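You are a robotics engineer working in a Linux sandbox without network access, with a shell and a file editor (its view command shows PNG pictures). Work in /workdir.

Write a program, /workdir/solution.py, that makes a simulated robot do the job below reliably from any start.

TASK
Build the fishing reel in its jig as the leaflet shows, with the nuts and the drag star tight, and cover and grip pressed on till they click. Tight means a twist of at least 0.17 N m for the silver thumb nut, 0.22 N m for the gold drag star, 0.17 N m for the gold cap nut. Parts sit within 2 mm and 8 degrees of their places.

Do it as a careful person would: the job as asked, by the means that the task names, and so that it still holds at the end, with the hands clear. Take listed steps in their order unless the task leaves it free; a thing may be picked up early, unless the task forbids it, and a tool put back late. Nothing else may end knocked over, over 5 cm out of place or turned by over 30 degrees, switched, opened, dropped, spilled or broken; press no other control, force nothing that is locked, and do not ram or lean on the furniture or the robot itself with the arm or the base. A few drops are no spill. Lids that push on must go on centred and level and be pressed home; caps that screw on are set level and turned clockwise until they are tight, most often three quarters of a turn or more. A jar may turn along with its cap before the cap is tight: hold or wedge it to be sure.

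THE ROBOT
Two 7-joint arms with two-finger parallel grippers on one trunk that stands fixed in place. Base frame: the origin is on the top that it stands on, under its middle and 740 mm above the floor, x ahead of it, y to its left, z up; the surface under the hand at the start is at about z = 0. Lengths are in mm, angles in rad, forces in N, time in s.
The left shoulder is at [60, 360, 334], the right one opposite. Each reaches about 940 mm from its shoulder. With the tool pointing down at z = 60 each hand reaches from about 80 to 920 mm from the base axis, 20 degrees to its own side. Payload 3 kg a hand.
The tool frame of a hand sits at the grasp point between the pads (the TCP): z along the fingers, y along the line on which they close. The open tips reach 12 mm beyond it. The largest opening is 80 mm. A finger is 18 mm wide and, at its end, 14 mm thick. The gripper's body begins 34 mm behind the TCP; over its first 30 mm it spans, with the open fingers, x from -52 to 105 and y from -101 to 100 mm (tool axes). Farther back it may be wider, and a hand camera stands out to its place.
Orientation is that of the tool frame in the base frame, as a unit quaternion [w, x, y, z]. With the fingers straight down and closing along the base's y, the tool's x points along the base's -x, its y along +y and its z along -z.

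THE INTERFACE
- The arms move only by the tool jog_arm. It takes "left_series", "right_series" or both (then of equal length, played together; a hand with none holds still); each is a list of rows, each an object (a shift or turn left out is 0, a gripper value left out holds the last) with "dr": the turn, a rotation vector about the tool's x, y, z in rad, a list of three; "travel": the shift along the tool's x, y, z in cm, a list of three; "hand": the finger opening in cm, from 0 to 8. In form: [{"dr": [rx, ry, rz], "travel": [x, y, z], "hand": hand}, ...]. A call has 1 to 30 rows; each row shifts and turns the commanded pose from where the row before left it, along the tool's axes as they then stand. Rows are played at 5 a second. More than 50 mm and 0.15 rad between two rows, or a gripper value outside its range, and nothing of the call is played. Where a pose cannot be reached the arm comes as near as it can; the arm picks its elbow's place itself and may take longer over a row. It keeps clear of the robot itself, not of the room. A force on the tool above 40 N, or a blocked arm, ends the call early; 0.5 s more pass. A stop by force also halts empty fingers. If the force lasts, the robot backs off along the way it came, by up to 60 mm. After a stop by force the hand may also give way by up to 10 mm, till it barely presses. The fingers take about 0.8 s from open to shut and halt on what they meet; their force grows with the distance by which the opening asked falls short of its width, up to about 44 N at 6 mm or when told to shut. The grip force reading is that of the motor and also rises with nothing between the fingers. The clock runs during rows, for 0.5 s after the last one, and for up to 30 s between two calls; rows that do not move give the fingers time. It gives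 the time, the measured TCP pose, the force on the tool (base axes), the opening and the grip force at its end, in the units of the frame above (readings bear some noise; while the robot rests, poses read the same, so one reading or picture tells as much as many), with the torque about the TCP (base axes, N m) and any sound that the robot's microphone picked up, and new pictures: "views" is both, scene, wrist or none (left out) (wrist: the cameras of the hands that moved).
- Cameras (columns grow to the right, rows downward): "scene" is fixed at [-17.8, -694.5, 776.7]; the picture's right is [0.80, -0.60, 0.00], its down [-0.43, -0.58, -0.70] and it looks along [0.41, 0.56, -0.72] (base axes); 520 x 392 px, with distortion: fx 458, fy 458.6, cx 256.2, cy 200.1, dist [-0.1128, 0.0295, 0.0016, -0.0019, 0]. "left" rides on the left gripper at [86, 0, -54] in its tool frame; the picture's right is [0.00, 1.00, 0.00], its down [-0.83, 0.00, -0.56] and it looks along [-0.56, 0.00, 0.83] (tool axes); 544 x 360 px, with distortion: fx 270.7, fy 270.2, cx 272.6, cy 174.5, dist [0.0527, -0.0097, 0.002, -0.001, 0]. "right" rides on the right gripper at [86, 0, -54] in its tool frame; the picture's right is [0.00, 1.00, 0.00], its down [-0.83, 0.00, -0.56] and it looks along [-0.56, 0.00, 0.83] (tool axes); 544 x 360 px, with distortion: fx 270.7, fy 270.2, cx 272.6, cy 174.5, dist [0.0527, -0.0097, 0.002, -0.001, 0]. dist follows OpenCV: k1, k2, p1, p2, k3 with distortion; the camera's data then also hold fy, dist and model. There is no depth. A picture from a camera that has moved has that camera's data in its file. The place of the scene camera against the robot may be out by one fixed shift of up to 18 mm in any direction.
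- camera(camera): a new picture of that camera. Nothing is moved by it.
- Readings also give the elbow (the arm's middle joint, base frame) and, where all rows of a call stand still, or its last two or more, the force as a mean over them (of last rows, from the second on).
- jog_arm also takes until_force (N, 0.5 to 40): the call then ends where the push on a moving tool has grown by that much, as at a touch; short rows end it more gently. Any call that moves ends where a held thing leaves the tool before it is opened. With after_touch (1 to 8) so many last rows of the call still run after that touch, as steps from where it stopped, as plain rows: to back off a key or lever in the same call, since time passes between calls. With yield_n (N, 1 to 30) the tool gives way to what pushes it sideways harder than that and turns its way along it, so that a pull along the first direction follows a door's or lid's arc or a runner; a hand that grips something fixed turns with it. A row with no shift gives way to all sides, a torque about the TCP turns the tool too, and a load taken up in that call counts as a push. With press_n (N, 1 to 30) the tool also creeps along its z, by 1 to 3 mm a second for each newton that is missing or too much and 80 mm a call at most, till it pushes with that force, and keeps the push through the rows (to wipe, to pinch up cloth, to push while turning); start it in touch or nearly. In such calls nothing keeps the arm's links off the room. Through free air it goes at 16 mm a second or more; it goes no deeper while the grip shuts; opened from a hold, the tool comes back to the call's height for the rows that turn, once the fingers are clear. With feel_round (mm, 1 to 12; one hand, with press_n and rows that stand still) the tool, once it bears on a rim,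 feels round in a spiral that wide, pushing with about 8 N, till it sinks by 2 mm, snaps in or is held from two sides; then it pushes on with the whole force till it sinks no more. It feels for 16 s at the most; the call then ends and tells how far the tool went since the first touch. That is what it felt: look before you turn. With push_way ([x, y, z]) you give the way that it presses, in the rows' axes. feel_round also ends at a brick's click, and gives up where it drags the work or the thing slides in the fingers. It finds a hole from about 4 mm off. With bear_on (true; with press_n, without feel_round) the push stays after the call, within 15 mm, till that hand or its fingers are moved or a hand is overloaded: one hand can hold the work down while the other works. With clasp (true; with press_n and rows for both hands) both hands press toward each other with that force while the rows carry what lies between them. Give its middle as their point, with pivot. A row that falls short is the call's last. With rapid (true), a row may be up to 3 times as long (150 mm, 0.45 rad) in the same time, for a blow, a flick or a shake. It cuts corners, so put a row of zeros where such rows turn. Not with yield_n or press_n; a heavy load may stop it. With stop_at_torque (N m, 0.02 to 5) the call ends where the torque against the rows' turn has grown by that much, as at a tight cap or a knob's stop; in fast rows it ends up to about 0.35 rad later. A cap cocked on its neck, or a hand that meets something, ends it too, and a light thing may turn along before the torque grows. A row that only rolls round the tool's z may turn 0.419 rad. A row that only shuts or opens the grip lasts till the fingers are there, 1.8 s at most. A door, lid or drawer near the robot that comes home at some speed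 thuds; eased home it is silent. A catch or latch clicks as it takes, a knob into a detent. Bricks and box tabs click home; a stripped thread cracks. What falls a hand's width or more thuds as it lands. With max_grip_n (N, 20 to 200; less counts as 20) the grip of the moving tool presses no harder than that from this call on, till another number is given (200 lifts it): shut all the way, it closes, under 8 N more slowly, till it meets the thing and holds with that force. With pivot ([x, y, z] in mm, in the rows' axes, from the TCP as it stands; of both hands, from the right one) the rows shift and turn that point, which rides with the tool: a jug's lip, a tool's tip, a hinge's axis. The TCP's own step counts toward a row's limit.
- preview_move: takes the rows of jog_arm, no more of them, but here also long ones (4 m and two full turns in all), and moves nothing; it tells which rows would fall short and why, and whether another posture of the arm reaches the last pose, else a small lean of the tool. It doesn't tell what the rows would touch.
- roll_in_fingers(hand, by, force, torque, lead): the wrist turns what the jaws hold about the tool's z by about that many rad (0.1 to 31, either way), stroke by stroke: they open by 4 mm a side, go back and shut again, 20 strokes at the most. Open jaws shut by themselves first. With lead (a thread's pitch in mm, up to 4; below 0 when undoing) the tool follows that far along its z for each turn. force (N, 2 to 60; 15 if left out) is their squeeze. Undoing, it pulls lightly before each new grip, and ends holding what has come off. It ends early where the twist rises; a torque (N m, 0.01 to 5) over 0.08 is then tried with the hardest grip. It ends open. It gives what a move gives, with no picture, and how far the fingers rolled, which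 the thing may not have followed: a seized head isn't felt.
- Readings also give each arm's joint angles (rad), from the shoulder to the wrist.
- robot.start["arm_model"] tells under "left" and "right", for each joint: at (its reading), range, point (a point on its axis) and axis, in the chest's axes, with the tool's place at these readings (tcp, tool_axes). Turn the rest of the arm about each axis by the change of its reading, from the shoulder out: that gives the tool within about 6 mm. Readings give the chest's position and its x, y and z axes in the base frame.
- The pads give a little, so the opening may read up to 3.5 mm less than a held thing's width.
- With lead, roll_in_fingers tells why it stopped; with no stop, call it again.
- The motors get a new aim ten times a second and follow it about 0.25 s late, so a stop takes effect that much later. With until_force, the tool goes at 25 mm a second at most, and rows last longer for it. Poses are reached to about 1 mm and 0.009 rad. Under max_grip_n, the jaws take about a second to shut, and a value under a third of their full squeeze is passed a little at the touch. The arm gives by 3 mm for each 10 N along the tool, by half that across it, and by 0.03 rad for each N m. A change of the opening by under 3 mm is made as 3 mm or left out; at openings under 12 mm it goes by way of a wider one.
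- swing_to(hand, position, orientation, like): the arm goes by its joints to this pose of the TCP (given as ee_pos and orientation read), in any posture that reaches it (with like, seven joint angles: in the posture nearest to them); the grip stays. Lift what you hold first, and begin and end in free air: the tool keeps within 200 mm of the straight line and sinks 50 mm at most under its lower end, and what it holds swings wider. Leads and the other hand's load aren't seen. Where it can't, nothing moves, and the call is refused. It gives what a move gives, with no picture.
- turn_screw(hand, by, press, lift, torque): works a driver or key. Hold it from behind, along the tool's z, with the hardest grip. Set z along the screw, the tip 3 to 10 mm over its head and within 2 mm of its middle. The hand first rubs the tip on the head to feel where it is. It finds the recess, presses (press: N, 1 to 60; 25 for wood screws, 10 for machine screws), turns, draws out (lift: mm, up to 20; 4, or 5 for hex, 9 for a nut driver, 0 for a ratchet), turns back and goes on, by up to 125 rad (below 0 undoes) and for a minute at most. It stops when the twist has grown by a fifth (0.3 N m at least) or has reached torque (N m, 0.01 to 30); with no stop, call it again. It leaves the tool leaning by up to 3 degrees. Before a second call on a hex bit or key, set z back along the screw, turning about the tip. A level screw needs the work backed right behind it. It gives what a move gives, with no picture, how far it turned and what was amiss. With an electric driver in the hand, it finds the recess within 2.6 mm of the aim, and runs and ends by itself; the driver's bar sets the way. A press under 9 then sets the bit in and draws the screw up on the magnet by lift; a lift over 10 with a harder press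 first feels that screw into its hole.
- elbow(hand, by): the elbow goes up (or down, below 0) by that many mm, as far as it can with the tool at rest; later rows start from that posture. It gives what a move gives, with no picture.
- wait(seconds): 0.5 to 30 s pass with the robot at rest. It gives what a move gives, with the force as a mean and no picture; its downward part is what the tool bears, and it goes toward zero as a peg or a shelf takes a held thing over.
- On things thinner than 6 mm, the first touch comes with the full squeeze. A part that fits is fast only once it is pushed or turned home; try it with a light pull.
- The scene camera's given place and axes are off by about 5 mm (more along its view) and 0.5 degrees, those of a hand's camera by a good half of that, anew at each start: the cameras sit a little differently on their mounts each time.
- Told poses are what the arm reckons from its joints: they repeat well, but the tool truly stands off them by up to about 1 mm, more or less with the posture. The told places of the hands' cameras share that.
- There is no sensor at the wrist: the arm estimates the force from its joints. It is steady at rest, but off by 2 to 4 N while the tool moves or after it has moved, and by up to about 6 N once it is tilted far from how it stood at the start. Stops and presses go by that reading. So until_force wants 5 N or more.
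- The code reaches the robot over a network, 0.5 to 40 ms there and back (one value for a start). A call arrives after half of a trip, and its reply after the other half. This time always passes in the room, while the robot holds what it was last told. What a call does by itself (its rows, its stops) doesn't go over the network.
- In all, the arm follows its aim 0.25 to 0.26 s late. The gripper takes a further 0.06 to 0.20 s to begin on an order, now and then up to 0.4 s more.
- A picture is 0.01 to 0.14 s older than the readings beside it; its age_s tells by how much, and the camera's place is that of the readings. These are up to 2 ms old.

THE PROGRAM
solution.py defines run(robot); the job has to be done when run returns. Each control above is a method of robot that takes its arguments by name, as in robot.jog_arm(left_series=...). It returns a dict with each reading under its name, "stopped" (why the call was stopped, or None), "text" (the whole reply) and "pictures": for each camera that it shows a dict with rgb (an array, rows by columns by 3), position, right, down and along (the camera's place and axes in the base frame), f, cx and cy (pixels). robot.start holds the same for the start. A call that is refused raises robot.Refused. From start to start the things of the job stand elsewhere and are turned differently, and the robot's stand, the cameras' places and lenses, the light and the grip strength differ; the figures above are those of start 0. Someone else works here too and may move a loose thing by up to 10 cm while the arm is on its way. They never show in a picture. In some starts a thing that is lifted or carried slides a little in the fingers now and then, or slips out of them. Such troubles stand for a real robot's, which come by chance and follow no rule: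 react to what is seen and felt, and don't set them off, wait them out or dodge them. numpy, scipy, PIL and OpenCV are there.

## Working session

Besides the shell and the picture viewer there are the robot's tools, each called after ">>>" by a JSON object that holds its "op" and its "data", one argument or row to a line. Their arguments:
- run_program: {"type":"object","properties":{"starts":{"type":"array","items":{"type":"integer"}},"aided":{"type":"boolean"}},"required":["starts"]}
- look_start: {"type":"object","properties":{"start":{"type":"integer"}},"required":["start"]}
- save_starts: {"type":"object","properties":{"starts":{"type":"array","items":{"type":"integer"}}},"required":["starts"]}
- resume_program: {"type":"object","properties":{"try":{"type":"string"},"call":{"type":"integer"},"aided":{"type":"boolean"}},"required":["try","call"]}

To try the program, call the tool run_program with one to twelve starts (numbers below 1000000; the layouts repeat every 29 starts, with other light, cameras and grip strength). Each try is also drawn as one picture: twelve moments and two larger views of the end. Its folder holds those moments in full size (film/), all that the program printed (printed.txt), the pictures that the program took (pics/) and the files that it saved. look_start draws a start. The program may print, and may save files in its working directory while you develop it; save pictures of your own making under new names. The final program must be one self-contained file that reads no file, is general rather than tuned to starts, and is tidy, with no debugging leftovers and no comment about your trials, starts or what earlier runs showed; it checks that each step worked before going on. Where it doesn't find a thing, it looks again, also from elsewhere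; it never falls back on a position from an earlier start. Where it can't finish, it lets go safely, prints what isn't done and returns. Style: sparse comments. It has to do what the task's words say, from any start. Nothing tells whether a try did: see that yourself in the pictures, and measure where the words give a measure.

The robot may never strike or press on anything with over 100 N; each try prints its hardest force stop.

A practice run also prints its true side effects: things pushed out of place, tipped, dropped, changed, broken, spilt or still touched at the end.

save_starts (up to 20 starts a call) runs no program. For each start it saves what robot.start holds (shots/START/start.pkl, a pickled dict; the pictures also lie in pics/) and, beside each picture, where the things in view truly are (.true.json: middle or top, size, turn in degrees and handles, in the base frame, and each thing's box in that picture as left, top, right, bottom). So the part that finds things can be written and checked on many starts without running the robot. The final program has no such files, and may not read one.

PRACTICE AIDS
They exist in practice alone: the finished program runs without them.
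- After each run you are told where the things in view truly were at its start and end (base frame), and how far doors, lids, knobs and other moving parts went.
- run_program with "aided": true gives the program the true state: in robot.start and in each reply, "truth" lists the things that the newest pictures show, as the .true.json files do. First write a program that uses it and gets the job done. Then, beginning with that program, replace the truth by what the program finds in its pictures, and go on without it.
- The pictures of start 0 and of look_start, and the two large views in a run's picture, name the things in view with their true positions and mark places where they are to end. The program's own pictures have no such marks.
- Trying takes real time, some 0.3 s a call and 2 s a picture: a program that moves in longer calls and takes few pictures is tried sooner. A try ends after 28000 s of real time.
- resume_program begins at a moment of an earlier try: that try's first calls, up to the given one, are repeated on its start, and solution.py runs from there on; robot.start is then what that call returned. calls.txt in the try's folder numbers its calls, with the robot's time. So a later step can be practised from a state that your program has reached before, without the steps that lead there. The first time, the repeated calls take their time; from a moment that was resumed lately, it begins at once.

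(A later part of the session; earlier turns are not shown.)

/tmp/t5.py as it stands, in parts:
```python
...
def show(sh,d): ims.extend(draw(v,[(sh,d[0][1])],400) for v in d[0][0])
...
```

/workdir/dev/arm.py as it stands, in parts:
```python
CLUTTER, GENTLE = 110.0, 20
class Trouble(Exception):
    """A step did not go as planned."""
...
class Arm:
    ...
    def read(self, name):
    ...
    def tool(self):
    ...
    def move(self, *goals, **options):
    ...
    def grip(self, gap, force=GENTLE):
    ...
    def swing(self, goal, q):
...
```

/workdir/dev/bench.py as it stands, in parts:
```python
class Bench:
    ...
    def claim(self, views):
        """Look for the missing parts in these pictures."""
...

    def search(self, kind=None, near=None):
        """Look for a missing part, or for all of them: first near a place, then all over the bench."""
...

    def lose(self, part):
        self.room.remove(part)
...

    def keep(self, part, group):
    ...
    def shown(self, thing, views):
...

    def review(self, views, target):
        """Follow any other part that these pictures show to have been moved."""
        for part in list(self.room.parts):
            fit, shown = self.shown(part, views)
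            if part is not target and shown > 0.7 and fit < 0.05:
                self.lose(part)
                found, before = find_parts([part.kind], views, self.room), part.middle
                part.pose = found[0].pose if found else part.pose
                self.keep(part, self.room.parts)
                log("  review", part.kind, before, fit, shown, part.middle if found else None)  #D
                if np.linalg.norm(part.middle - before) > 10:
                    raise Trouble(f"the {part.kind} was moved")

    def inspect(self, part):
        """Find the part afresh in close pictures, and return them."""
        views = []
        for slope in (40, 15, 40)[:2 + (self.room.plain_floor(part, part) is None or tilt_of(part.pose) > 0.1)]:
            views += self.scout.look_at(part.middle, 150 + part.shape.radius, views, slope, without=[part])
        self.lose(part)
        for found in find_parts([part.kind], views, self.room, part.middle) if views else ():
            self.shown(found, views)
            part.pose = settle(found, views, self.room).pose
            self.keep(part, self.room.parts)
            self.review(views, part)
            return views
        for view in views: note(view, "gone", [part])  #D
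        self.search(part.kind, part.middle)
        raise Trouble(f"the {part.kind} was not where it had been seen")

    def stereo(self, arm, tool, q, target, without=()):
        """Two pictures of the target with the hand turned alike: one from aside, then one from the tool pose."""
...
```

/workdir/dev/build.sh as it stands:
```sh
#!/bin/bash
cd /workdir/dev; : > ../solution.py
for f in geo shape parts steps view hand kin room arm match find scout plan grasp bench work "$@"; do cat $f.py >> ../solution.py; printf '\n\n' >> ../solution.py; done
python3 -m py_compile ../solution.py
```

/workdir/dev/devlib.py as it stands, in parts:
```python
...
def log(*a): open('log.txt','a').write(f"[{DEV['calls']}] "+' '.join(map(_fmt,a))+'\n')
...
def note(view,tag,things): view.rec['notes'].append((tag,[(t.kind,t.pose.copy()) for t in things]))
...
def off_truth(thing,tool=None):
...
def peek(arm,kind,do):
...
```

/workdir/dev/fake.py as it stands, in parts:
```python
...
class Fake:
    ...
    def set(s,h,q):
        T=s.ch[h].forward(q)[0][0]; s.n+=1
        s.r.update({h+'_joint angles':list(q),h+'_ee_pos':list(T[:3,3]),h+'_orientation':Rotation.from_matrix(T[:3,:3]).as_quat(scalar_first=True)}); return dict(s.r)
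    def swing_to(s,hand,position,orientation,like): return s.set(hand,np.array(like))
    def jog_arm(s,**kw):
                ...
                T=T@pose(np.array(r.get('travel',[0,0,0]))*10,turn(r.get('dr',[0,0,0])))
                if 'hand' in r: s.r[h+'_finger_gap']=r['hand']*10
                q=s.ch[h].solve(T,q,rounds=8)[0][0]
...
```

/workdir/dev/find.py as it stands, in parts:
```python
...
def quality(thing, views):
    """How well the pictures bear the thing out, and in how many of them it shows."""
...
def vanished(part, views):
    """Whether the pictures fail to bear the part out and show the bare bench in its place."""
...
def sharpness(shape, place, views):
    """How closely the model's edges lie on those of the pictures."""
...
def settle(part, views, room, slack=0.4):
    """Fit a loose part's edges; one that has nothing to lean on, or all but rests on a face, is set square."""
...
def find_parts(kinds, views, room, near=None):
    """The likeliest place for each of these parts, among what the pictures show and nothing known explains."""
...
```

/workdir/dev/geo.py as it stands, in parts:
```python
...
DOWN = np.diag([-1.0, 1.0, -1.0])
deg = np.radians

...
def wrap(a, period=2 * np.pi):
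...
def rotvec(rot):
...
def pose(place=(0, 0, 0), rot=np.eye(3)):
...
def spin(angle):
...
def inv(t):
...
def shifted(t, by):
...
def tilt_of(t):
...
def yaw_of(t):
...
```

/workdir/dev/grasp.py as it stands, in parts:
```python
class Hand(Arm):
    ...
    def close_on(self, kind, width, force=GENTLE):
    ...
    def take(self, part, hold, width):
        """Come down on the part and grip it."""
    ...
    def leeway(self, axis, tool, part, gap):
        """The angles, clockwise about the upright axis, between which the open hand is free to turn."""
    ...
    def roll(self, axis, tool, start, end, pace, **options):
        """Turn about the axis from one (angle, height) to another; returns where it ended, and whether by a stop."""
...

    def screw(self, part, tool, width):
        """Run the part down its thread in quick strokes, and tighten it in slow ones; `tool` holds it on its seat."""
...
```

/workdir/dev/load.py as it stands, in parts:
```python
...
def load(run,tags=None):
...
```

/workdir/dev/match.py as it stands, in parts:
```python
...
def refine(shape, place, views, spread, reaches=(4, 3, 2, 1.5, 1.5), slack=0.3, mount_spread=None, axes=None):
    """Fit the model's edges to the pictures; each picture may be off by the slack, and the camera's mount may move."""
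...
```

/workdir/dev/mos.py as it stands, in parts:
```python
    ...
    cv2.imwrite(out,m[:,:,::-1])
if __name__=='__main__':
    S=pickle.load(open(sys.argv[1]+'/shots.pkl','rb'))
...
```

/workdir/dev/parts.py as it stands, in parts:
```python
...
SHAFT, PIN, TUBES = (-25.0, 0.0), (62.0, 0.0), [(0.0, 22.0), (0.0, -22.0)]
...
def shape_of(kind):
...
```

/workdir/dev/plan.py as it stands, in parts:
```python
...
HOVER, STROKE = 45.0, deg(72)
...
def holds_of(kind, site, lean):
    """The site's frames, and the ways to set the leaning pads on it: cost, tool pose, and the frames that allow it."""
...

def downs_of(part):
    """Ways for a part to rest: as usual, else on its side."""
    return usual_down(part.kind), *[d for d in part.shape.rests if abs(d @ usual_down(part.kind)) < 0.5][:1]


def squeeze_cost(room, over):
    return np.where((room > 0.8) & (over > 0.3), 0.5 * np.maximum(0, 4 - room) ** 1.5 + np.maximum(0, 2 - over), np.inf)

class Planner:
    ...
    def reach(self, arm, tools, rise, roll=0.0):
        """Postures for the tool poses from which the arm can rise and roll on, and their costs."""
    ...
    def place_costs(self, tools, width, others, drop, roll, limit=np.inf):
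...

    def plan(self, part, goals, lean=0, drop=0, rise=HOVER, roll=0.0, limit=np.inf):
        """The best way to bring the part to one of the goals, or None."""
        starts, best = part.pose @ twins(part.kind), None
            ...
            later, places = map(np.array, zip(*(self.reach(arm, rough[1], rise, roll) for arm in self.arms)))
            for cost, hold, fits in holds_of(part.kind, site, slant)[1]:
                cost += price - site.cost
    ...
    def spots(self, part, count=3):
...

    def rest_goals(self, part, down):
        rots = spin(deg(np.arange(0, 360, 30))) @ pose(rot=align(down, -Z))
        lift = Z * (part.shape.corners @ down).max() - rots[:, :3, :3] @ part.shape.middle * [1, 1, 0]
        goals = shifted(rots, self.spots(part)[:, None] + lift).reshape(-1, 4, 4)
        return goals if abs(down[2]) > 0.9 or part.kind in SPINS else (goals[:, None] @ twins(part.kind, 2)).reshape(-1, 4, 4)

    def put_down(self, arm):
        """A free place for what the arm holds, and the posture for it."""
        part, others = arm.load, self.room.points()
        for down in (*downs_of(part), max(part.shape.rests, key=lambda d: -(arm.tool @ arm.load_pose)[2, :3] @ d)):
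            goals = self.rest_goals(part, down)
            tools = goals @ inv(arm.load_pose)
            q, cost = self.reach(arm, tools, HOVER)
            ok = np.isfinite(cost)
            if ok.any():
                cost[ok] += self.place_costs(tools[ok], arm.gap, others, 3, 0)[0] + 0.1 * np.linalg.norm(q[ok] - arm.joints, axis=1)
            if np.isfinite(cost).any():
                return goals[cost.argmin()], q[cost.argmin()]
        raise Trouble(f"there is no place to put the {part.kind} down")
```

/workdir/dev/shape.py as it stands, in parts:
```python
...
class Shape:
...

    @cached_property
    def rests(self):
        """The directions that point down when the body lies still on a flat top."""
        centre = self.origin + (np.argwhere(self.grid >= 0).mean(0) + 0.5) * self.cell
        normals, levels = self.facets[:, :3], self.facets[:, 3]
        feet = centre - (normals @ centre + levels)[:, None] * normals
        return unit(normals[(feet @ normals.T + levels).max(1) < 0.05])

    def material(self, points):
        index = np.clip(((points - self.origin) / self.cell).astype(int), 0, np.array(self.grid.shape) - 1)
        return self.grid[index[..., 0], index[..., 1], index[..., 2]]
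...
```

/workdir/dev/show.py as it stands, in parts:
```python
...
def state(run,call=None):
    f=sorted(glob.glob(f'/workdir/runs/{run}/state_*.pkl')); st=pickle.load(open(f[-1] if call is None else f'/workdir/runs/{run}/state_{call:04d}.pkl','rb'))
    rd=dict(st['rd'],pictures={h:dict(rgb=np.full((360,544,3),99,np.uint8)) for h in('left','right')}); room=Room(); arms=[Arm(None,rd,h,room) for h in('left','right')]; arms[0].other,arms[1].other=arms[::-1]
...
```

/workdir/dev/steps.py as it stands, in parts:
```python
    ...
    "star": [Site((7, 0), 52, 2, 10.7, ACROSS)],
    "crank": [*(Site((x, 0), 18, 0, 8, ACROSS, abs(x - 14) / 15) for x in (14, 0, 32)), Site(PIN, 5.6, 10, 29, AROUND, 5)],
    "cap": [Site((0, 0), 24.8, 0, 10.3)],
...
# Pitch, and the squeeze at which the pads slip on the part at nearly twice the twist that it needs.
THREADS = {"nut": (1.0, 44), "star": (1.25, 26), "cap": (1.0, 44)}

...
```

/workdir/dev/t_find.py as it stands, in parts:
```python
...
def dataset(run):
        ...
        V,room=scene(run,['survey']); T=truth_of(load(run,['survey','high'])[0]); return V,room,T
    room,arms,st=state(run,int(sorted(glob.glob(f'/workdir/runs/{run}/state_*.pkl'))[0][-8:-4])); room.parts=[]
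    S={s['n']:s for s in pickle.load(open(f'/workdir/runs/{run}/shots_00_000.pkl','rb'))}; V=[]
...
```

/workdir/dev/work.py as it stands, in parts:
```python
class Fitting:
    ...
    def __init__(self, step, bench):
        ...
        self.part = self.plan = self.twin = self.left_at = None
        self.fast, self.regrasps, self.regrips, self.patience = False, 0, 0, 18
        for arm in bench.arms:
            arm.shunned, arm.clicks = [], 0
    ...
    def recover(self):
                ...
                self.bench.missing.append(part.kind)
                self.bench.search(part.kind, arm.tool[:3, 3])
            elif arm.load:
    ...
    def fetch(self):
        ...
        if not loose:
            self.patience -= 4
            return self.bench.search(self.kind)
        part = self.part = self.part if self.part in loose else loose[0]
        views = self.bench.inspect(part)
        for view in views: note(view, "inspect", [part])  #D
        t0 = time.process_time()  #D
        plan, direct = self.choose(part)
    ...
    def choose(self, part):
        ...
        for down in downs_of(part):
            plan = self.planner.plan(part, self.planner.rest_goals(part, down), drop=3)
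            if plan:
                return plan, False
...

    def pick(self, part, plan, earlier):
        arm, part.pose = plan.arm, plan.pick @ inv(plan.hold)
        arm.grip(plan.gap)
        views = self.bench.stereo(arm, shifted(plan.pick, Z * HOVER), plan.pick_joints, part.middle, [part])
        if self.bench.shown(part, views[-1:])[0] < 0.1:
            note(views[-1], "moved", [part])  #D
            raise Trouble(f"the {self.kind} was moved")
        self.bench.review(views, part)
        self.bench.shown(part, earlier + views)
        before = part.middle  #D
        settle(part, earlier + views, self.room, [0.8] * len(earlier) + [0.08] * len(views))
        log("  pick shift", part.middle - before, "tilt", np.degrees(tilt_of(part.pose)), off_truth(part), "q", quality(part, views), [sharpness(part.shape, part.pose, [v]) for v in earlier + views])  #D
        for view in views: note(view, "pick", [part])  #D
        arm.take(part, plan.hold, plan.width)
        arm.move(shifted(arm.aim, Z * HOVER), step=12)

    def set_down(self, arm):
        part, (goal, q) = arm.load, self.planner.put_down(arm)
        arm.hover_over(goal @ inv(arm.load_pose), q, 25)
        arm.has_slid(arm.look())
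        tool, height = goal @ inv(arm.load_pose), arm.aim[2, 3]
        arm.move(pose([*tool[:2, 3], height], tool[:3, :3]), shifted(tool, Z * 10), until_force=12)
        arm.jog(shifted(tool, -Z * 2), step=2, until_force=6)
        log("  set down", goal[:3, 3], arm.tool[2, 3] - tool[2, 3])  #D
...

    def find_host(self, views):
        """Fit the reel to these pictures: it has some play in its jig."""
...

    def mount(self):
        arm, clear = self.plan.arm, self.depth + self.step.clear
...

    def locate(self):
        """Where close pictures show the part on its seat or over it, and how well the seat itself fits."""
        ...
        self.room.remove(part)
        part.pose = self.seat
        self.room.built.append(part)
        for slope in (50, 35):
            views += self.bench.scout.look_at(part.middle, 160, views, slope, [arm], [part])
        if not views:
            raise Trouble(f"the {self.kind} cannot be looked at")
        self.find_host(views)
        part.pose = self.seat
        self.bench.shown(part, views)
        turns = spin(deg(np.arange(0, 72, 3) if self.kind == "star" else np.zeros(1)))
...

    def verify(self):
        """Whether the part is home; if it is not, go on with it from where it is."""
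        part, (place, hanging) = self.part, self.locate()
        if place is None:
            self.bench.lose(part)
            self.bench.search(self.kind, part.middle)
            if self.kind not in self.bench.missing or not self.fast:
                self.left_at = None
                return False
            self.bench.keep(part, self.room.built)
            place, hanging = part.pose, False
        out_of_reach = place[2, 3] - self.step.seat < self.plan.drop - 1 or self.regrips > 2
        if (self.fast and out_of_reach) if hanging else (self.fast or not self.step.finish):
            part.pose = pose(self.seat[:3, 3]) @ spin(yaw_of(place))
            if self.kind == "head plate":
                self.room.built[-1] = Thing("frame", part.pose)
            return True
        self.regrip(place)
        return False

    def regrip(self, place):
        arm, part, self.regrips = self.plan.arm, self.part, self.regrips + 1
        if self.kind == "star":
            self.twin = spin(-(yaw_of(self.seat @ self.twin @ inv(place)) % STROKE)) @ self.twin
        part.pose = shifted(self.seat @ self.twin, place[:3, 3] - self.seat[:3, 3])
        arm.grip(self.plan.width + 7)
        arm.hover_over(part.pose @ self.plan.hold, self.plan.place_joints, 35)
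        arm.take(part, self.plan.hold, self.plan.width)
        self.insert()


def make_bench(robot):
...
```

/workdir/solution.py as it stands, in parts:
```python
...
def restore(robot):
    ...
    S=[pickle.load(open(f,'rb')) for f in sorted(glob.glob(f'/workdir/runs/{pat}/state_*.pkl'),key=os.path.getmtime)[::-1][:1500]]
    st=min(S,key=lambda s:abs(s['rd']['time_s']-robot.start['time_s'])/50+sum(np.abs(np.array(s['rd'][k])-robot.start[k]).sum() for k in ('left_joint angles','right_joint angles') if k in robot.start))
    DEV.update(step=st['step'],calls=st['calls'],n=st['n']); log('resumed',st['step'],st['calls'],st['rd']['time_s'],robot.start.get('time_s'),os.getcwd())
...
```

```bash
cd /workdir/dev; python3 - <<'EOF'
import re
def sub(f,a,b):
    s=open(f).read(); assert s.count(a)==1,(f,a,s.count(a)); open(f,'w').write(s.replace(a,b))
def between(f,a,b,new):
    s=open(f).read(); i=s.index(a); j=s.index(b,i) if b else len(s); open(f,'w').write(s[:i]+new+s[j:])

sub('geo.py','deg = np.radians','TURN, deg = 2 * np.pi, np.radians')
# ---- bench
between('bench.py','    def search(self','    def lose(','''    def search(self, kind=None):
        """Look all over the bench for a missing part, or for all of them."""
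        for offset in (0, 40, 20):
            if kind in self.missing if kind else self.missing:
                log("  survey for", kind, self.missing)  #D
                self.claim(self.scout.survey(offset=offset))
        if kind in self.missing:
            self.room.voids.clear()

    def look_round(self, place):
        views = []
        for _ in range(3):
            views += self.scout.look_at([*place[:2], 10], 300, views, 20)
        self.claim(views)

''')
between('bench.py','    def review(self','    def stereo(','''    def review(self, views, target):
        """Follow any neighbour of the target that these pictures show to have been moved."""
        for part in [p for p in self.room.parts if p is not target and np.linalg.norm(p.middle - target.middle) < 130]:
            if self.shown(part, views)[1] > 0.7 and vanished(part, views):
                self.lose(part)
                for found in find_parts([part.kind], views, self.room):
                    log("  review", part.kind, part.middle, found.middle)  #D
                    if 10 < np.linalg.norm(found.middle - part.middle) < 120:
                        self.keep(found, self.room.parts)
                        raise Trouble(f"the {part.kind} was moved")
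                self.keep(part, self.room.parts)

    def inspect(self, part):
        """Find the part afresh in close pictures, and return them; none if it is not there."""
        views = []
        for slope in (40, 15, 40)[:2 + (self.room.plain_floor(part, part) is None or tilt_of(part.pose) > 0.1)]:
            views += self.scout.look_at(part.middle, 150 + part.shape.radius, views, slope, without=[part])
        self.lose(part)
        for found in find_parts([part.kind], views, self.room, part.middle) if views else ():
            self.shown(found, views)
            if sharpness(part.shape, settle(found, views, self.room).pose, views) > 0.08:
                part.pose = found.pose
                self.keep(part, self.room.parts)
                self.review(views, part)
                return views
        for view in views: note(view, "gone", [part])  #D
        log("  gone", part.kind, part.middle, off_truth(part))  #D
        return []

''')
# ---- work
sub('work.py','''        self.fast, self.regrasps, self.regrips, self.patience = False, 0, 0, 18
''','''        self.fast, self.regrasps, self.regrips, self.patience = False, 0, 0, 24
        self.doubts, self.room.voids = [], []
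''')
sub('work.py','''                self.bench.search(part.kind, arm.tool[:3, 3])''','''                self.bench.look_round(arm.tool[:3, 3])''')
sub('work.py','''            self.patience -= 4
''','''            self.patience -= 3
''')
sub('work.py','''        for view in views: note(view, "inspect", [part])  #D
''','''        if not views:
            self.bench.look_round(part.middle)
            return self.room.voids.append(part.middle)
        for view in views: note(view, "inspect", [part])  #D
''')
between('work.py','    def pick(self','    def set_down(','''    def pick(self, part, plan, earlier):
        arm, part.pose = plan.arm, plan.pick @ inv(plan.hold)
        arm.grip(plan.gap)
        views = self.bench.stereo(arm, shifted(plan.pick, Z * HOVER), plan.pick_joints, part.middle, [part])
        before, (fit, shown) = self.bench.shown(part, earlier)[0], self.bench.shown(part, views[-1:])
        doubted = sum(np.linalg.norm(part.middle - place) < 5 for place in self.doubts)
        log("  there?", before, fit, shown, vanished(part, views[-1:]), doubted)  #D
        if shown > 0.3 and doubted < (fit < 0.5 * before) + vanished(part, views[-1:]):
            note(views[-1], "moved", [part])  #D
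            self.doubts.append(part.middle)
            raise Trouble(f"the {self.kind} seems to have been moved")
        self.bench.review(views, part)
        self.bench.shown(part, earlier + views)
        before = part.middle  #D
        settle(part, earlier + views, self.room, [0.8] * len(earlier) + [0.08] * len(views))
        log("  pick shift", part.middle - before, "tilt", np.degrees(tilt_of(part.pose)), off_truth(part), "q", quality(part, views), [sharpness(part.shape, part.pose, [v]) for v in earlier + views])  #D
        for view in views: note(view, "pick", [part])  #D
        arm.shunned.append(plan.pick_joints)
        arm.take(part, plan.hold, plan.width)
        arm.shunned.pop()
        arm.move(shifted(arm.aim, Z * HOVER), step=12)

''')
between('work.py','    def find_host(self','    def mount(','''    def find_host(self, views, stiffness=0.7):
        """Fit the reel to these pictures: it has some play in its jig, and turns a little when a thread is tightened."""
        room, host, arm = self.room, self.host, self.plan.arm
        group = [host] if host.kind == "crank" else room.built
        body = [thing for thing in group if thing is host or thing is not self.part and thing.kind not in ("star", "crank")]
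        before = host.pose  #D
        for view in views:
            held = [Thing(self.kind, view.tool @ arm.load_pose)] if arm.load else []
            view.screen(held + [thing for thing in room.built if thing.middle[2] > host.pose[2, 3] and thing not in body])
        shape, place = Assembly(body, host.pose), host.pose
        spread, reaches = (1, 1, 0.5, 0.001, 0.001, 0.03), (3, 2, 1.5, 1.5)
        if host.kind == "tail plate":
            jig = refine(room.jig.shape, room.jig.pose, views, (1, 1, 0.5, 0.001, 0.001, 0.003), reaches, 0.08)
            place, room.jig.pose = jig @ inv(room.jig.pose) @ place, jig
        fits = [refine(shape, place @ spin(deg(angle)), views, spread, reaches, 0.08) for angle in (0, -3, 3, -6, 6)]
        marks = [sharpness(shape, fit, views) - stiffness * abs(yaw_of(fit @ inv(place))) for fit in fits]
        change = refine(shape, fits[np.argmax(marks)], views, spread, reaches[2:], 0.08) @ inv(host.pose)
        for thing in group:
            thing.pose = change @ thing.pose
        log("  host", host.kind, host.pose[:3, 3] - before[:3, 3], np.degrees(rotvec(host.pose[:3, :3] @ before[:3, :3].T)), marks, "yaw", np.degrees(yaw_of(host.pose)), off_truth(host))  #D
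        for view in views: note(view, "host", body)  #D

''')
between('work.py','    def locate(self','        part.pose = self.seat\n        self.bench.shown','''    def locate(self, views):
        """Where close pictures show the part on its seat or over it, and whether it is over it."""
        part, arm = self.part, self.plan.arm
        self.room.remove(part)
        part.pose = self.seat
        self.room.built.append(part)
        for slope in (50, 35):
            views += self.bench.scout.look_at(part.middle, 160, views, slope, None if len(views) > 1 else [arm], [part])
        if not views:
            raise Trouble(f"the {self.kind} cannot be looked at")
        views = views[-2:]
        self.find_host(views, 0.1 if self.step.finish == "screw" else 0.7)
''')
between('work.py','    def verify(self','    def regrip(','''    def verify(self):
        """Whether the part is home; if it is not, go on with it from where it is."""
        part, views = self.part, []
        place, hanging = self.locate(views)
        if place is None:
            place, hanging = self.locate(views)
        if place is None:
            if self.strayed() or not self.fast:
                self.left_at = None
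                return False
            self.bench.keep(part, self.room.built)
            place, hanging = part.pose, False
        out_of_reach = place[2, 3] - self.step.seat < self.plan.drop - 1 or self.regrips > 2
        if (self.fast and out_of_reach) if hanging else (self.fast or not self.step.finish):
            if self.kind in ("star", "crank"):
                part.pose = pose(self.seat[:3, 3]) @ spin(yaw_of(place))
            if self.kind == "head plate":
                self.room.built[-1] = Thing("frame", part.pose)
            return True
        self.regrip(place)
        return False

    def strayed(self):
        """Count the part as missing; whether it then turns up near the reel."""
        self.bench.lose(self.part)
        self.room.voids.append(self.part.middle)
        known = list(self.room.parts)
        self.bench.look_round(self.part.middle)
        return any(self.bench.inspect(part) for part in list(self.room.parts) if part.kind == self.kind and part not in known)

''')
# ---- screw
between('grasp.py','    def screw(self',None,'''    def wrench(self, axis, tool, start, end):
        """Turn a star in short pushes; it is tight when its arms begin to roll out from between the pads."""
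        gap, stages = self.gap, np.linspace(start, end, int((end[0] - start[0]) / 0.145) + 2)
        for last, stage in zip(stages, stages[1:]):
            at = self.roll(axis, tool, last, stage, 0.15)[0]
            log("    push", np.degrees(at[0]), self.gap, self.read("finger_force"), self.read("torque")[2])  #D
            if self.gap < gap - 1.1:
                return at, True
        return at, False

    def screw(self, part, tool, width):
        """Run the part down its thread in quick strokes, then tighten it till the pads slip; `tool` holds it on its seat."""
        (pitch, force), axis, q = THREADS[part.kind], pose(part.pose[:3, 3]), self.joints
        low, high = self.leeway(axis, tool, part, width + 8)
        lead, at = pitch / TURN, np.array([0, self.tool[2, 3] - tool[2, 3]])
        needed, turned, stops = TURN * (6 if at[1] > 4.5 * pitch else at[1] / pitch - 0.7), 0.0, 0
        log("  screw", np.degrees([low, high]), at[1], q)  #D
        while turned < needed + TURN * (3 if stops < 5 else 0.4):
            easy = max(needed - 0.3 * TURN - turned, 0)
            start = np.array([low + ((turned - low + 0.05) % STROKE - 0.1) * (part.kind in SPINS), lead * max(needed - turned, 0)])
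            end = start + max(min(high - start[0], easy if easy > 0.1 else STROKE), 0.3) * np.array([1, -lead - 0.2])
            self.grip(self.gap + 9)
            self.aim = self.tool
            if self.roll(axis, tool, at, start, 0.42)[1]:
                raise Trouble(f"the hand cannot turn round the {part.kind}")
            if np.abs(self.joints - q)[:6].max() > 0.3:
                self.swing(self.aim, q + np.eye(7)[6] * start[0])
            self.close_on(part.kind, width, GENTLE if easy > 0.1 else force)
            if easy > 0.1:
                at, stopped = self.roll(axis, tool, start, end, 0.42)
            elif part.kind in SPINS:
                at, stopped = self.wrench(axis, tool, start, end)
                if stopped:
                    log("   tight at", (turned + at[0] - start[0]) / TURN, peek(self, part.kind, True))  #D
                    break
            else:
                at, stopped = self.roll(axis, tool, start, end, 0.13, **({"stop_at_torque": 0.28} if stops < 3 else {}))
                stops += stopped or stops >= 3
            turned += max(at[0] - start[0], 0.02)
            log("   stroke", np.degrees(start[0]), np.degrees(at[0] - start[0]), stopped, turned / TURN, self.gap, self.read("finger_force"), self.read("contact_force"), self.read("torque")[2], self.tool[2, 3] - tool[2, 3], peek(self, part.kind, easy <= 0.1 or turned < 5))  #D
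''')
sub('steps.py','"star": (1.25, 26)','"star": (1.25, 32)')
sub('steps.py','Site(PIN, 5.6, 10, 29, AROUND, 5)','Site(PIN, 5.6, 10, 29, AROUND, 9)')
EOF
grep -n "np.pi" *.py | grep -v dev | head -30
```

```text
bench.py:24:                                    pose(rot=turn(X * np.pi / 2)))
find.py:73:        place, mount[:] = jig.pose @ spin(quarter * np.pi / 2), np.eye(4)
geo.py:16:TURN, deg = 2 * np.pi, np.radians
geo.py:23:def wrap(a, period=2 * np.pi):
match.py:14:    slant = np.round(np.arctan2(way[..., 0], -way[..., 1]) * (8 / np.pi)).astype(int) % 8
shape.py:7:    a = np.linspace(0, 2 * np.pi, int(np.clip(4 * r, 20, 120)), endpoint=False)
steps.py:59:    turns = spin(np.linspace(0, 2 * np.pi, spins or SPINS.get(kind, 36), endpoint=False))
steps.py:60:    flip = pose(Z * shape_of(kind).high[2], turn(X * np.pi))
view.py:122:        for angle in np.arange(8) * np.pi / 8:
```

```bash
cd /workdir/dev; cat > /tmp/ed.py <<'EOF'
def sub(f,a,b):
    s=open(f).read(); assert s.count(a)==1,(f,a,s.count(a)); open(f,'w').write(s.replace(a,b))
def between(f,a,b,new):
    s=open(f).read(); i=s.index(a); j=s.index(b,i) if b else len(s); open(f,'w').write(s[:i]+new+s[j:])
EOF
python3 - <<'EOF'
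exec(open('/tmp/ed.py').read())
sub('work.py','doubted < (fit < 0.5 * before) + vanished','doubted < int(fit < 0.5 * before) + vanished')
sub('work.py','''            if self.strayed() or not self.fast:
                self.left_at = None
                return False
''','''            self.left_at = None
            if self.strayed() or not self.fast:
                return False
''')
sub('geo.py','def wrap(a, period=2 * np.pi)','def wrap(a, period=TURN)')
sub('shape.py','np.linspace(0, 2 * np.pi,','np.linspace(0, TURN,')
sub('steps.py','np.linspace(0, 2 * np.pi,','np.linspace(0, TURN,')
sub('shape.py','''    @cached_property
    def rests(self):
        """The directions that point down when the body lies still on a flat top."""
        centre = self.origin + (np.argwhere(self.grid >= 0).mean(0) + 0.5) * self.cell
        normals, levels = self.facets[:, :3], self.facets[:, 3]
        feet = centre - (normals @ centre + levels)[:, None] * normals
''','''    @cached_property
    def centroid(self):
        return self.origin + (np.argwhere(self.grid >= 0).mean(0) + 0.5) * self.cell

    @cached_property
    def rests(self):
        """The directions that point down when the body lies still on a flat top."""
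        normals, levels = self.facets[:, :3], self.facets[:, 3]
        feet = self.centroid - (normals @ self.centroid + levels)[:, None] * normals
''')
EOF
cat load.py | head -20; cat > /tmp/t60.py <<'EOF'
import sys; sys.argv=['x']
exec(open('/workdir/dev/show.py').read())
for k in SITES:
    s=shape_of(k); R=s.rests; u=[]
    for r in R:
        key=(round(np.degrees(np.arccos(np.clip(-r[2],-1,1)))), )
        if k in SPINS: key+=(round(np.degrees(np.arctan2(r[1],r[0]))),)
        if key not in u: u.append(key)
    print(k,s.centroid.round(1),u,[d.round(2) for d in downs_of(Thing(k,np.eye(4)))])
EOF
python3 /tmp/t60.py
```

```text
# dev: build Views from recorded shots
import pickle,sys,time,glob,os,json
for f in 'geo shape parts steps view hand kin room arm match find scout plan'.split(): exec(open(f'/workdir/dev/{f}.py').read())
sys.path.insert(0,'/workdir/dev'); from mos import mosaic
NAMES={'brass spool bush':'bush','green braid spool':'spool','reel foot':'foot','frame pillar':'pillar','reel head plate':'head plate','steel pinion':'pinion','brass main gear':'gear','black drag washer':'black washer','steel drag washer':'steel washer','flanged drag sleeve':'sleeve','crank arm':'crank','silver thumb nut':'nut','black gear cover':'cover','gold drag star':'star','gold cap nut':'cap','black crank grip':'grip'}
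RUNS=['010_start8','010_start14']+[f'011_start{k}' for k in (0,4,5,8,9,11,12,16,17,18)]
def load(run,tags=None):
    k=int(run.split('start')[1]); S=pickle.load(open(f'/workdir/runs/{run}/shots.pkl','rb')); st=pickle.load(open(f'/workdir/shots/{k}/start.pkl','rb'))
    ch={h:Chain(st['arm_model'][h],np.array(st['chest position']),st['chest axes']) for h in('left','right')}
    M={h:np.eye(4) for h in ch}; V=[]
    for n,s in enumerate(S):
        if tags and s['tag'] not in tags: continue
        h=s['cam']; v=View(s,h,s['tools'][h],s['gaps'][h],M[h],white_of(st['pictures'][h])); v.s=s; v.tag=s['tag']; v.n=n
        for c in finger_clouds(v.gap): v.cover(v.bare,apply(v.tool,c),4)
        for g in ch:
            _,b,r=link_balls(ch[g],ch[g].solve(s['tools'][g],swivel=0.)[0])
            for p,q in list(zip(b[0],r))[:15]: v.cover(v.bare,p+q*OUTLOOKS[::5],4)
        V.append(v)
    return V,M
def draw(v,things,im=None,sc=1,col=(255,0,255)):
bush [0.  0.  9.5] [(90,), (61,), (0,), (180,)] [array([-0., -0., -1.]), array([-1. , -0.1, -0. ])]
spool [ 0.  0. 34.] [(90,), (143,), (9,), (0,), (180,)] [array([-0., -0., -1.]), array([-1., -0., -0.])]
pillar [ 0.  0. 32.] [(90,), (0,), (180,)] [array([-0., -0., -1.]), array([-1. , -0.1, -0. ])]
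foot [ 5.8  0.  32. ] [(90, 180), (53, -90), (127, -90), (0, 0), (180, 180), (53, 90), (127, 90), (90, 0)] [array([1., 0., 0.]), array([ 0. , -0.8, -0.6])]
head plate [-1.8  0.   7.2] [(90, -179), (90, 179), (90, -176), (90, 176), (90, -172), (90, 172), (90, -170), (90, 170), (90, -167), (90, 167), (90, -164), (90, 164), (90, -160), (90, 160), (110, -178), (110, 178), (110, -175), (110, 175), (111, -173), (111, 173), (90, -157), (111, -171), (111, 171), (90, 157), (111, -170), (111, 170), (111, -166), (111, 166), (111, -163), (111, 163), (90, -152), (90, 152), (112, -160), (112, 160), (112, -157), (112, 157), (90, -149), (90, 149), (112, -155), (112, 155), (90, -146), (90, 146), (113, -153), (113, 153), (90, -142), (90, 142), (113, -149), (113, 149), (90, -140), (90, 140), (90, -136), (90, 136), (90, -134), (90, 134), (90, -130), (90, 130), (90, -128), (90, 128), (90, -124), (90, 124), (90, -121), (90, 121), (90, -118), (90, 118), (90, -106), (90, 106), (90, -103), (90, 103), (90, -100), (90, 100), (90, -98), (90, 98), (90, -94), (90, 94), (90, -91), (90, 91), (0, 0), (90, -86), (90, 86), (90, -82), (90, 82), (90, -80), (90, 80), (90, -77), (90, 77), (90, -74), (90, 74), (90, -70), (90, 70), (90, -62), (90, 62), (90, -59), (90, 59), (90, -56), (90, 56), (90, -52), (90, 52), (139, -14), (139, 14), (90, -50), (90, 50), (139, -10), (139, 10), (139, -9), (139, 9), (139, -7), (139, 7), (139, -5), (139, 5), (139, -1), (139, 1), (90, -46), (90, 46), (90, -44), (90, 44), (90, -40), (90, 40), (90, -38), (90, 38), (90, -34), (90, 34), (90, -31), (90, 31), (90, -28), (90, 28), (90, -23), (90, 23), (90, -20), (90, 20), (90, -16), (90, 16), (90, -13), (90, 13), (90, -10), (90, 10), (90, -8), (90, 8), (90, -4), (90, 4), (90, -1), (90, 1)] [array([-0., -0., -1.]), array([-1., -0., -0.])]
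nut [-0.  -0.   8.3] [(90,), (0,), (180,)] [array([-0., -0., -1.]), array([-1. , -0.1, -0. ])]
gear [0. 0. 5.] [(90,), (0,), (180,)] [array([-0., -0., -1.]), array([-1. , -0.1, -0. ])]
pinion [ 0. -0.  6.] [(90,), (0,), (180,)] [array([-0., -0., -1.]), array([-1. , -0.1, -0. ])]
black washer [0.  0.  1.2] [(90,), (0,), (180,)] [array([-0., -0., -1.]), array([-1. , -0.1, -0. ])]
steel washer [0.  0.  1.5] [(90,), (0,), (180,)] [array([-0., -0., -1.]), array([-1. , -0.1, -0. ])]
sleeve [0.  0.  6.5] [(112,), (0,), (180,)] [array([-0., -0., -1.]), array([-0.9, -0.1,  0.4])]
cover [ 5.6 -0.  15.7] [(90, 180), (90, -176), (90, 176), (90, -172), (90, 172), (0, 0), (180, 0), (90, -66), (90, 66)] [array([-0., -0., -1.]), array([-1.,  0., -0.])]
star [ 0.  -0.   6.1] [(90, -180), (90, -108), (90, 108), (0, 180), (180, 0), (90, -36), (90, 36)] [array([-0., -0., -1.]), array([-1., -0.,  0.])]
crank [25.7  0.   4.6] [(165, -171), (165, -175), (165, 175), (165, 171), (165, -165), (165, 165), (164, -155), (164, 155), (164, -153), (164, 153), (163, -145), (163, 145), (161, -135), (161, 135), (157, -125), (157, 125), (90, -90), (0, 0), (90, 90)] [array([-0., -0., -1.]), array([-0., -1., -0.])]
cap [-0.  -0.   6.7] [(90,), (0,), (180,)] [array([-0., -0., -1.]), array([-1., -0., -0.])]
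grip [-0.  -0.  17.6] [(90,), (54,), (135,), (0,), (180,)] [array([-0., -0., -1.]), array([-1., -0., -0.])]
```

```bash
cd /workdir/dev; python3 - <<'EOF'
exec(open('/tmp/ed.py').read())
between('plan.py','def downs_of(','def squeeze_cost','''def downs_of(part):
    """Ways for a part to rest: as usual, else on its side."""
    sides = [down for down in part.shape.rests if abs(down @ usual_down(part.kind)) < 0.5]
    return usual_down(part.kind), *[down if part.kind in SPINS else unit(down * [1, 0, 1]) for down in sides[:1]]


''')
sub('plan.py','roll=0.0, limit=np.inf):\n        """The best way','roll=0.0, limit=np.inf, prices=0.0):\n        """The best way')
sub('plan.py','''            for cost, hold, fits in holds_of(''','''            places += np.reshape(prices, (-1, 1))
            for cost, hold, fits in holds_of(''')
between('plan.py','    def rest_goals(',None,'''    def rest_goals(self, part, down):
        """Poses in which to let the part go, and their prices: one that is turned far may fall the last of the way."""
        stance, shape, tips = pose(rot=align(down, -Z)), part.shape, [np.zeros(3)]
        corners = apply(stance, shape.corners - shape.centroid)
        feet = corners[corners[:, 2] < corners[:, 2].min() + 0.3]
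        for way in (X, -X, Y, -Y)[:(2 + 2 * (part.kind in SPINS)) * int(abs(tilt_of(part.pose) - tilt_of(stance)) > 0.7)]:
            tips.append(np.cross(Z, way) * min(0.55 * np.arctan2((feet @ way).max(), -feet[0, 2]), deg(25)))
        alike = np.eye(4)[None] if abs(down[2]) > 0.9 or part.kind in SPINS else twins(part.kind, 2)
        rots = (spin(deg(np.arange(0, 360, 30)))[:, None, None] @ pose(rot=turn(tips))[:, None] @ stance @ alike).reshape(-1, 4, 4)
        lift = rots[:, :3, :3] @ shape.middle * [-1, -1, 0] - from_tools(rots, shape.corners)[..., 2:].min(1) * Z
        goals = shifted(rots, self.spots(part)[:, None] + lift).reshape(-1, 4, 4)
        return goals, 1.5 * (np.arange(len(goals)) // len(alike) % len(tips) > 0)

    def put_down(self, arm):
        """A free place for what the arm holds, and the posture for it."""
        part, others = arm.load, self.room.points()
        for down in (*downs_of(part), max(part.shape.rests, key=lambda d: -(arm.tool @ arm.load_pose)[2, :3] @ d)):
            goals, prices = self.rest_goals(part, down)
            tools = goals @ inv(arm.load_pose)
            q, cost = self.reach(arm, tools, HOVER)
            ok = np.isfinite(cost)
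            if ok.any():
                cost[ok] += self.place_costs(tools[ok], arm.gap, others, 3, 0)[0] + 0.1 * np.linalg.norm(q[ok] - arm.joints, axis=1)
                best = (cost + prices).argmin()
                if np.isfinite(cost[best]):
                    return goals[best], q[best]
        raise Trouble(f"there is no place to put the {part.kind} down")
''')
sub('work.py','''            plan = self.planner.plan(part, self.planner.rest_goals(part, down), drop=3)
''','''            goals, prices = self.planner.rest_goals(part, down)
            plan = self.planner.plan(part, goals, drop=3, prices=prices)
''')
EOF
./build.sh devlib devrun
cat > /tmp/t61.py <<'EOF'
# planner on the true hard poses of the dev layouts and on random placements
import os,sys,json; os.makedirs('/tmp/dry',exist_ok=True); os.chdir('/tmp/dry')
exec(open('/workdir/solution.py').read())
def state(run,call): return pickle.load(open(f'/workdir/runs/{run}/state_{call:04d}.pkl','rb'))
def bench_at(st,step):
    """the first state of a run with the parts before `step` put on the reel"""
    bench=bench_of(object(),st); room=bench.room; tail=room.built[0]
    for sp in STEPS[:step]:
        host=next(t for t in room.built if t.kind==sp.host); p=[p for p in room.parts if p.kind==sp.kind][:1]
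        for x in p: room.remove(x)
        at=apply(host.pose,np.array([*sp.at,0])); room.built.append(Thing('frame' if sp.kind=='head plate' else sp.kind,pose([*at[:2],sp.seat])@spin(yaw_of(host.pose))))
    return bench
def chain(bench,step,part,rng,verbose=False):
    f=Fitting(STEPS[step],bench); out=[]
    for i in range(5):
        t0=time.process_time()
        try: plan,direct=f.choose(part)
        except Trouble as e: out.append('FAIL'); return False,out
        out.append(f"{'direct' if direct else 'rest'} c{plan.cost:.1f} {plan.arm.hand[0]} t{np.degrees(tilt_of(plan.goal)):.0f} lean{np.degrees(np.arcsin(plan.pick[2,0])):.0f} cpu{time.process_time()-t0:.0f}")
        if direct: return True,out
        arm=plan.arm; part.pose=plan.pick@inv(plan.hold); bench.room.remove(part); arm.load,arm.load_pose=part,inv(plan.hold)
        rd=arm.readings; rd[arm.hand+'_finger_gap']=plan.width; rd[arm.hand+'_ee_pos']=plan.pick[:3,3]; rd[arm.hand+'_orientation']=Rotation.from_matrix(plan.pick[:3,:3]).as_quat(scalar_first=True); rd[arm.hand+'_joint angles']=plan.pick_joints
        try: goal,q=f.planner.put_down(arm)
        except Trouble: out.append('NOPLACE'); arm.load=None; bench.room.parts.append(part); return False,out
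        arm.load=None; bench.room.parts.append(part); f.regrasps+=1
        out[-1]+=f" -> t{np.degrees(tilt_of(goal)):.0f}"
        down=max(downs_of(part),key=lambda d:max(-(goal@tw)[2,:3]@d for tw in twins(part.kind,2 if part.kind not in SPINS else None)))
        tw=max(twins(part.kind,2 if part.kind not in SPINS else None),key=lambda tw:-(goal@tw)[2,:3]@down); goal=goal@tw
        c=apply(goal,part.shape.middle); P=pose(c,align(goal[:3,:3]@down,-Z))@pose(-c)@goal
        P[2,3]+=bench.room.floor(c)-apply(P,part.shape.corners)[:,2].min(); part.pose=P
    return False,out
def first(run): return state(run,int(sorted(glob.glob(f'/workdir/runs/{run}/state_*.pkl'))[0][-8:-4]))
def drop(bench,part,down,rng,xy=None):
    room=bench.room; jy=room.jig.pose[1,3]; jx=room.jig.pose[0,3]; others=room.points([part]); T=cKDTree(others)
    for _ in range(999):
        P=spin(rng.uniform(0,7))@pose(rot=align(down,-Z)); c=np.array([jx+rng.uniform(-235,305),jy+rng.uniform(-520,520),0]) if xy is None else np.array([*xy,0.])
        P=shifted(P,c-apply(P,part.shape.middle)*[1,1,0]); C=apply(P,part.shape.corners); h=np.r_[room.floor(C,1),room.floor(C,-1)]
        if np.ptp(h) or h[0]>10: continue
        P[2,3]+=h[0]-C[:,2].min(); pts=apply(P,part.shape.shell); pts=pts[pts[:,2]>h[0]+4] if (pts[:,2]>h[0]+4).any() else pts+4*Z
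        o=others[others[:,2]>h[0]+1]
        if xy is None and cKDTree(o[:,:2]).query(pts[:,:2])[0].min()<12: continue
        if any(np.linalg.norm((c-a.chain.point[0])[:2])<130 for a in bench.arms) and xy is None: continue
        if xy is None and (np.linalg.norm(c[:2])<110 or apply(inv(room.leaflet.pose),c)[0]>-20 and abs(apply(inv(room.leaflet.pose),c)[2])<230): continue
        part.pose=P; return
    raise RuntimeError
if __name__=='__main__':
    rng=np.random.default_rng(int(os.environ.get('SEED',0)))
    for run,step,down,xy in (('027_start8',0,None,None),('027_start9',16,-Y,(443,-395)),('027_start0',18,None,None),('027_start14',18,None,None),('027_start5',13,None,None),('027_start5',6,None,None),('027_start5',7,None,None)):
        bench=bench_at(first(run),step); kind=STEPS[step].kind; ps=[p for p in bench.room.parts if p.kind==kind]
        if not ps: ps=[Thing(kind,np.eye(4))]; bench.room.parts+=ps
        part=ps[0]
        if down is not None: drop(bench,part,down,rng,xy)
        print(run,kind,part.middle,np.degrees(tilt_of(part.pose)).round(),*chain(bench,step,part,rng),flush=True)
EOF
time python3 /tmp/t61.py
```

```text
027_start8 bush [230.72 252.2   10.83] 92.0 False ['rest c5.4 r t90 lean2 cpu16 -> t90', 'rest c3.9 r t90 lean15 cpu17 -> t90', 'rest c3.9 r t90 lean15 cpu17 -> t90', 'rest c3.9 r t90 lean15 cpu17 -> t90', 'rest c3.9 r t90 lean15 cpu17 -> t90']
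027_start9 crank [ 443. -395.    9.] 90.0 True ['rest c17.4 r t25 lean0 cpu84 -> t25', 'direct c2.3 l t0 lean15 cpu3']
027_start0 grip [345.34 -90.67  16.76] 134.0 False ['rest c9.0 r t90 lean0 cpu68 -> t90', 'rest c4.5 r t90 lean0 cpu64 -> t90', 'rest c4.5 r t90 lean0 cpu64 -> t90', 'rest c4.5 r t90 lean0 cpu64 -> t90', 'rest c4.5 r t90 lean0 cpu64 -> t90']
Still running in the background as job /tmp/bash_jobs.1000/2043d3a3d79d (pid 5760).
```

```bash
cat /tmp/bash_jobs.1000/2043d3a3d79d/stdout; cat /tmp/bash_jobs.1000/2043d3a3d79d/rc; ps aux | grep t61 | head; cd /workdir/dev; cat hand.py kin.py
```

```text
027_start8 bush [230.72 252.2   10.83] 92.0 False ['rest c5.4 r t90 lean2 cpu16 -> t90', 'rest c3.9 r t90 lean15 cpu17 -> t90', 'rest c3.9 r t90 lean15 cpu17 -> t90', 'rest c3.9 r t90 lean15 cpu17 -> t90', 'rest c3.9 r t90 lean15 cpu17 -> t90']
027_start9 crank [ 443. -395.    9.] 90.0 True ['rest c17.4 r t25 lean0 cpu84 -> t25', 'direct c2.3 l t0 lean15 cpu3']
027_start0 grip [345.34 -90.67  16.76] 134.0 False ['rest c9.0 r t90 lean0 cpu68 -> t90', 'rest c4.5 r t90 lean0 cpu64 -> t90', 'rest c4.5 r t90 lean0 cpu64 -> t90', 'rest c4.5 r t90 lean0 cpu64 -> t90', 'rest c4.5 r t90 lean0 cpu64 -> t90']
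027_start14 grip [ 281.83 -367.34   16.42] 131.0 False ['rest c5.9 l t90 lean41 cpu19 -> t90', 'rest c4.6 l t90 lean0 cpu73 -> t90', 'rest c4.6 l t90 lean0 cpu73 -> t90', 'rest c4.6 l t90 lean0 cpu74 -> t90', 'rest c4.6 l t90 lean0 cpu76 -> t90']
027_start5 sleeve [ 401.84 -433.09   16.07] 31.0 True ['direct c1.7 r t0 lean2 cpu2']
027_start5 nut [237.19 153.45  12.31] 56.0 True ['rest c1.0 r t0 lean48 cpu4 -> t0', 'direct c0.7 r t0 lean0 cpu1']
027_start5 nut [388.09 333.03  17.06] 0.0 True ['direct c1.0 l t0 lean0 cpu0']
0
agent     5903  0.0  0.0   4320  2660 ?        S    02:09   0:00 grep t61
CAMERA, CAMERA_AXIS = np.array([86.0, 0, -54]), unit(np.array([-0.563, 0, 0.826]))

# Boxes in the tool frame: middle, half sizes, pitch. A finger's y counts from its pad.
BODY_BOXES = [((0, 0, -44), (18.5, 103, 10), 0), ((0, 0, -65), (21, 104, 11), 0), ((0, 0, -97), (25, 104, 21), 0),
              ((-40, 0, -64), (13, 16.5, 19), 0), ((93, 0, -67), (13, 13, 13), -0.6), ((55, 0, -86), (33, 5, 5), -0.35),
              ((0, 22, -143), (46, 70, 28), 0)]
FINGER_BOXES = [((0, 7.8, 2.1), (9.2, 7.8, 10.1), 0), ((0, 15, -14), (10, 7, 6), 0), ((0, 19, -27), (10.5, 7, 7), 0)]
CORNERS = np.argwhere(np.ones((2, 2, 2))) * 2.0 - 1
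BODY_CORNERS = np.vstack([CORNERS * half @ turn(Y * pitch).T + middle for middle, half, pitch in BODY_BOXES])


def box_distance(points, boxes):
    least = np.full(points.shape[:-1], np.inf, np.float32)
    for middle, half, pitch in boxes:
        x, y, z = (points[..., i] - np.float32(middle[i]) for i in range(3))
        if pitch:
            c, s = np.float32([np.cos(pitch), np.sin(pitch)])
            x, z = c * x - s * z, s * x + c * z
        x, y, z = (np.abs(v) - np.float32(h) for v, h in zip((x, y, z), half))
        outside = np.sqrt(np.maximum(x, 0) ** 2 + np.maximum(y, 0) ** 2 + np.maximum(z, 0) ** 2)
        least = np.minimum(least, outside + np.minimum(np.maximum(np.maximum(x, y), z), 0))
    return least


def hand_distance(points, gap):
    """Distance of points in the tool frame from the hand."""
    beside = points.copy()
    beside[..., 1] = np.abs(points[..., 1]) - gap / 2
    return np.minimum(box_distance(points, BODY_BOXES), box_distance(beside, FINGER_BOXES))


def finger_clouds(gap):
    return [(CORNERS * half + middle + Y * gap / 2) * [1, side, 1] for middle, half, _ in FINGER_BOXES for side in (1, -1)]


def into_tools(tools, points):
    return ((points - tools[:, None, :3, 3]) @ tools[:, :3, :3]).astype(np.float32)


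def from_tools(tools, points):
    return points @ tools[:, :3, :3].mT + tools[:, None, :3, 3]


def link_balls(chain, q):
    """The arm as balls: the first 6 stand with the base, then come upper arm, elbow, forearm and wrist."""
    tool, p, a = chain.forward(q)
    shoulder, elbow, wrist = p[:, 0], p[:, 3], p[:, 4]
    foot, bend = shoulder * [1, 1, 0], wrist + unit(a[:, 4]) * ((elbow - wrist) * a[:, 4]).sum(1, keepdims=True)
    balls = [(foot + [-10, 0, 30], 88), (foot + Z * 100, 75), (foot + Z * 175, 62), (foot + Z * 250, 68),
             (shoulder + 55 * a[:, 1], 66), (shoulder - 55 * a[:, 1], 66)]
    balls += [(shoulder + t * (p[:, 2] - shoulder), 64) for t in (0.35, 0.6, 0.85)]
    balls += [(elbow + s * a[:, 3], 62) for s in (-50, 50)]
    balls += [(wrist + t * (bend - wrist), 60) for t in (0.9, 0.7, 0.5, 0.3)]
    balls += [(wrist + s * a[:, 5], 54) for s in (-45, 45)]
    balls += [(tool[:, :3, 3] - d * tool[:, :3, 2], 48) for d in (185, 240)]
    return tool, np.stack([b[0] for b in balls], 1), np.array([b[1] for b in balls], float)


def view_poses(target, distances, slopes, headings):
    """Tool poses whose camera looks at the target, sloping from the vertical."""
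    tools = []
    for distance, slope, heading in product(distances, slopes, headings):
        rot = turn(Z * deg(heading)) @ turn(Y * (np.arcsin(-CAMERA_AXIS[0]) - deg(slope))) @ DOWN
        tools.append(pose(target - rot @ (CAMERA + distance * CAMERA_AXIS), rot))
    return np.array(tools)
class Chain:
    """Kinematics of one arm, for batches of postures."""

    def __init__(self, model, chest_pos, chest_axes):
        axes = np.array(chest_axes, float)
        self.at = np.array(model["at"])
        self.low, self.high = np.array(model["range"]).T
        self.point = np.array(model["point"]) @ axes + chest_pos
        self.axis = unit(np.array(model["axis"]) @ axes)
        self.tool = pose(np.array(model["tcp"]) @ axes + chest_pos, (np.array(model["tool_axes"]) @ axes).T)

    def forward(self, q):
        """Tool poses, and the place and axis of each joint."""
        q = np.atleast_2d(q)
        rot, shift = np.tile(np.eye(3), (len(q), 1, 1)), np.zeros((len(q), 3))
        points, axes = [], []
        for j in range(7):
            points.append(rot @ self.point[j] + shift)
            axes.append(rot @ self.axis[j])
            k, a = skew(self.axis[j]), (q[:, j] - self.at[j])[:, None, None]
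            rot = rot @ (np.eye(3) + np.sin(a) * k + (1 - np.cos(a)) * (k @ k))
            shift = points[-1] - rot @ self.point[j]
        tool = np.tile(np.eye(4), (len(q), 1, 1))
        tool[:, :3, :3] = rot @ self.tool[:3, :3]
        tool[:, :3, 3] = rot @ self.tool[:3, 3] + shift
        return tool, np.stack(points, 1), np.stack(axes, 1)

    def slack(self, q):
        return np.minimum(q - self.low, self.high - q)

    def solve(self, goals, seed=None, swivel=None, rounds=45):
        """Postures for tool poses and their distance from the joint stops (below 0: out of reach)."""
        goals = np.reshape(goals, (-1, 4, 4))
        q = self.guess(goals, swivel) if seed is None else np.array(np.broadcast_to(seed, (len(goals), 7)))
        for i in range(rounds):
            tool, points, axes = self.forward(q)
            miss = np.hstack([(goals[:, :3, 3] - tool[:, :3, 3]) / 300, rotvec(goals[:, :3, :3] @ tool[:, :3, :3].mT)])
            jac = np.concatenate([np.cross(axes, tool[:, None, :3, 3] - points) / 300, axes], 2).mT
            ease = np.clip(self.slack(q) / 0.25, 0.02, 1)[:, :, None]
            inverse = ease * jac.mT @ np.linalg.inv(jac @ (ease * jac.mT) + 1e-4 * np.eye(6))
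            wish = np.zeros_like(q)
            if i < rounds - 6:
                wish = 0.5 * (np.exp((self.low - q) / 0.2) - np.exp((q - self.high) / 0.2))
                if swivel is not None:
                    wish[:, 2] += 0.3 * (swivel - q[:, 2])
            step = wish + (inverse @ (miss - (jac @ wish[..., None])[..., 0])[..., None])[..., 0]
            step /= np.maximum(1, np.abs(step).max(1, keepdims=True) / 0.35)
            q = np.clip(q + step, self.low, self.high)
        return q, np.where(np.linalg.norm(miss, axis=1) < 0.002, self.slack(q).min(1), -1)

    def guess(self, goals, swivel):
        reach = goals[:, :3, 3] - 200 * goals[:, :3, 2] - self.point[0]
        q = np.tile([0, -0.2, 0, 2.3, 0, 1.1, 0.0], (len(goals), 1))
        q[:, 0] = np.arctan2(reach[:, 1], np.maximum(reach[:, 0], 30)) * self.axis[0, 2] - 0.8 * swivel
        q[:, 2] = swivel
        tool, _, axes = self.forward(q)
        x, want = tool[:, :3, 0], goals[:, :3, 0]
        roll = np.arctan2((np.cross(x, want) * axes[:, 6]).sum(1), (x * want).sum(1))
        middle = (self.low[6] + self.high[6]) / 2
        q[:, 6] = np.clip(middle + wrap(roll - middle), self.low[6] + 0.1, self.high[6] - 0.1)
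        return q
```

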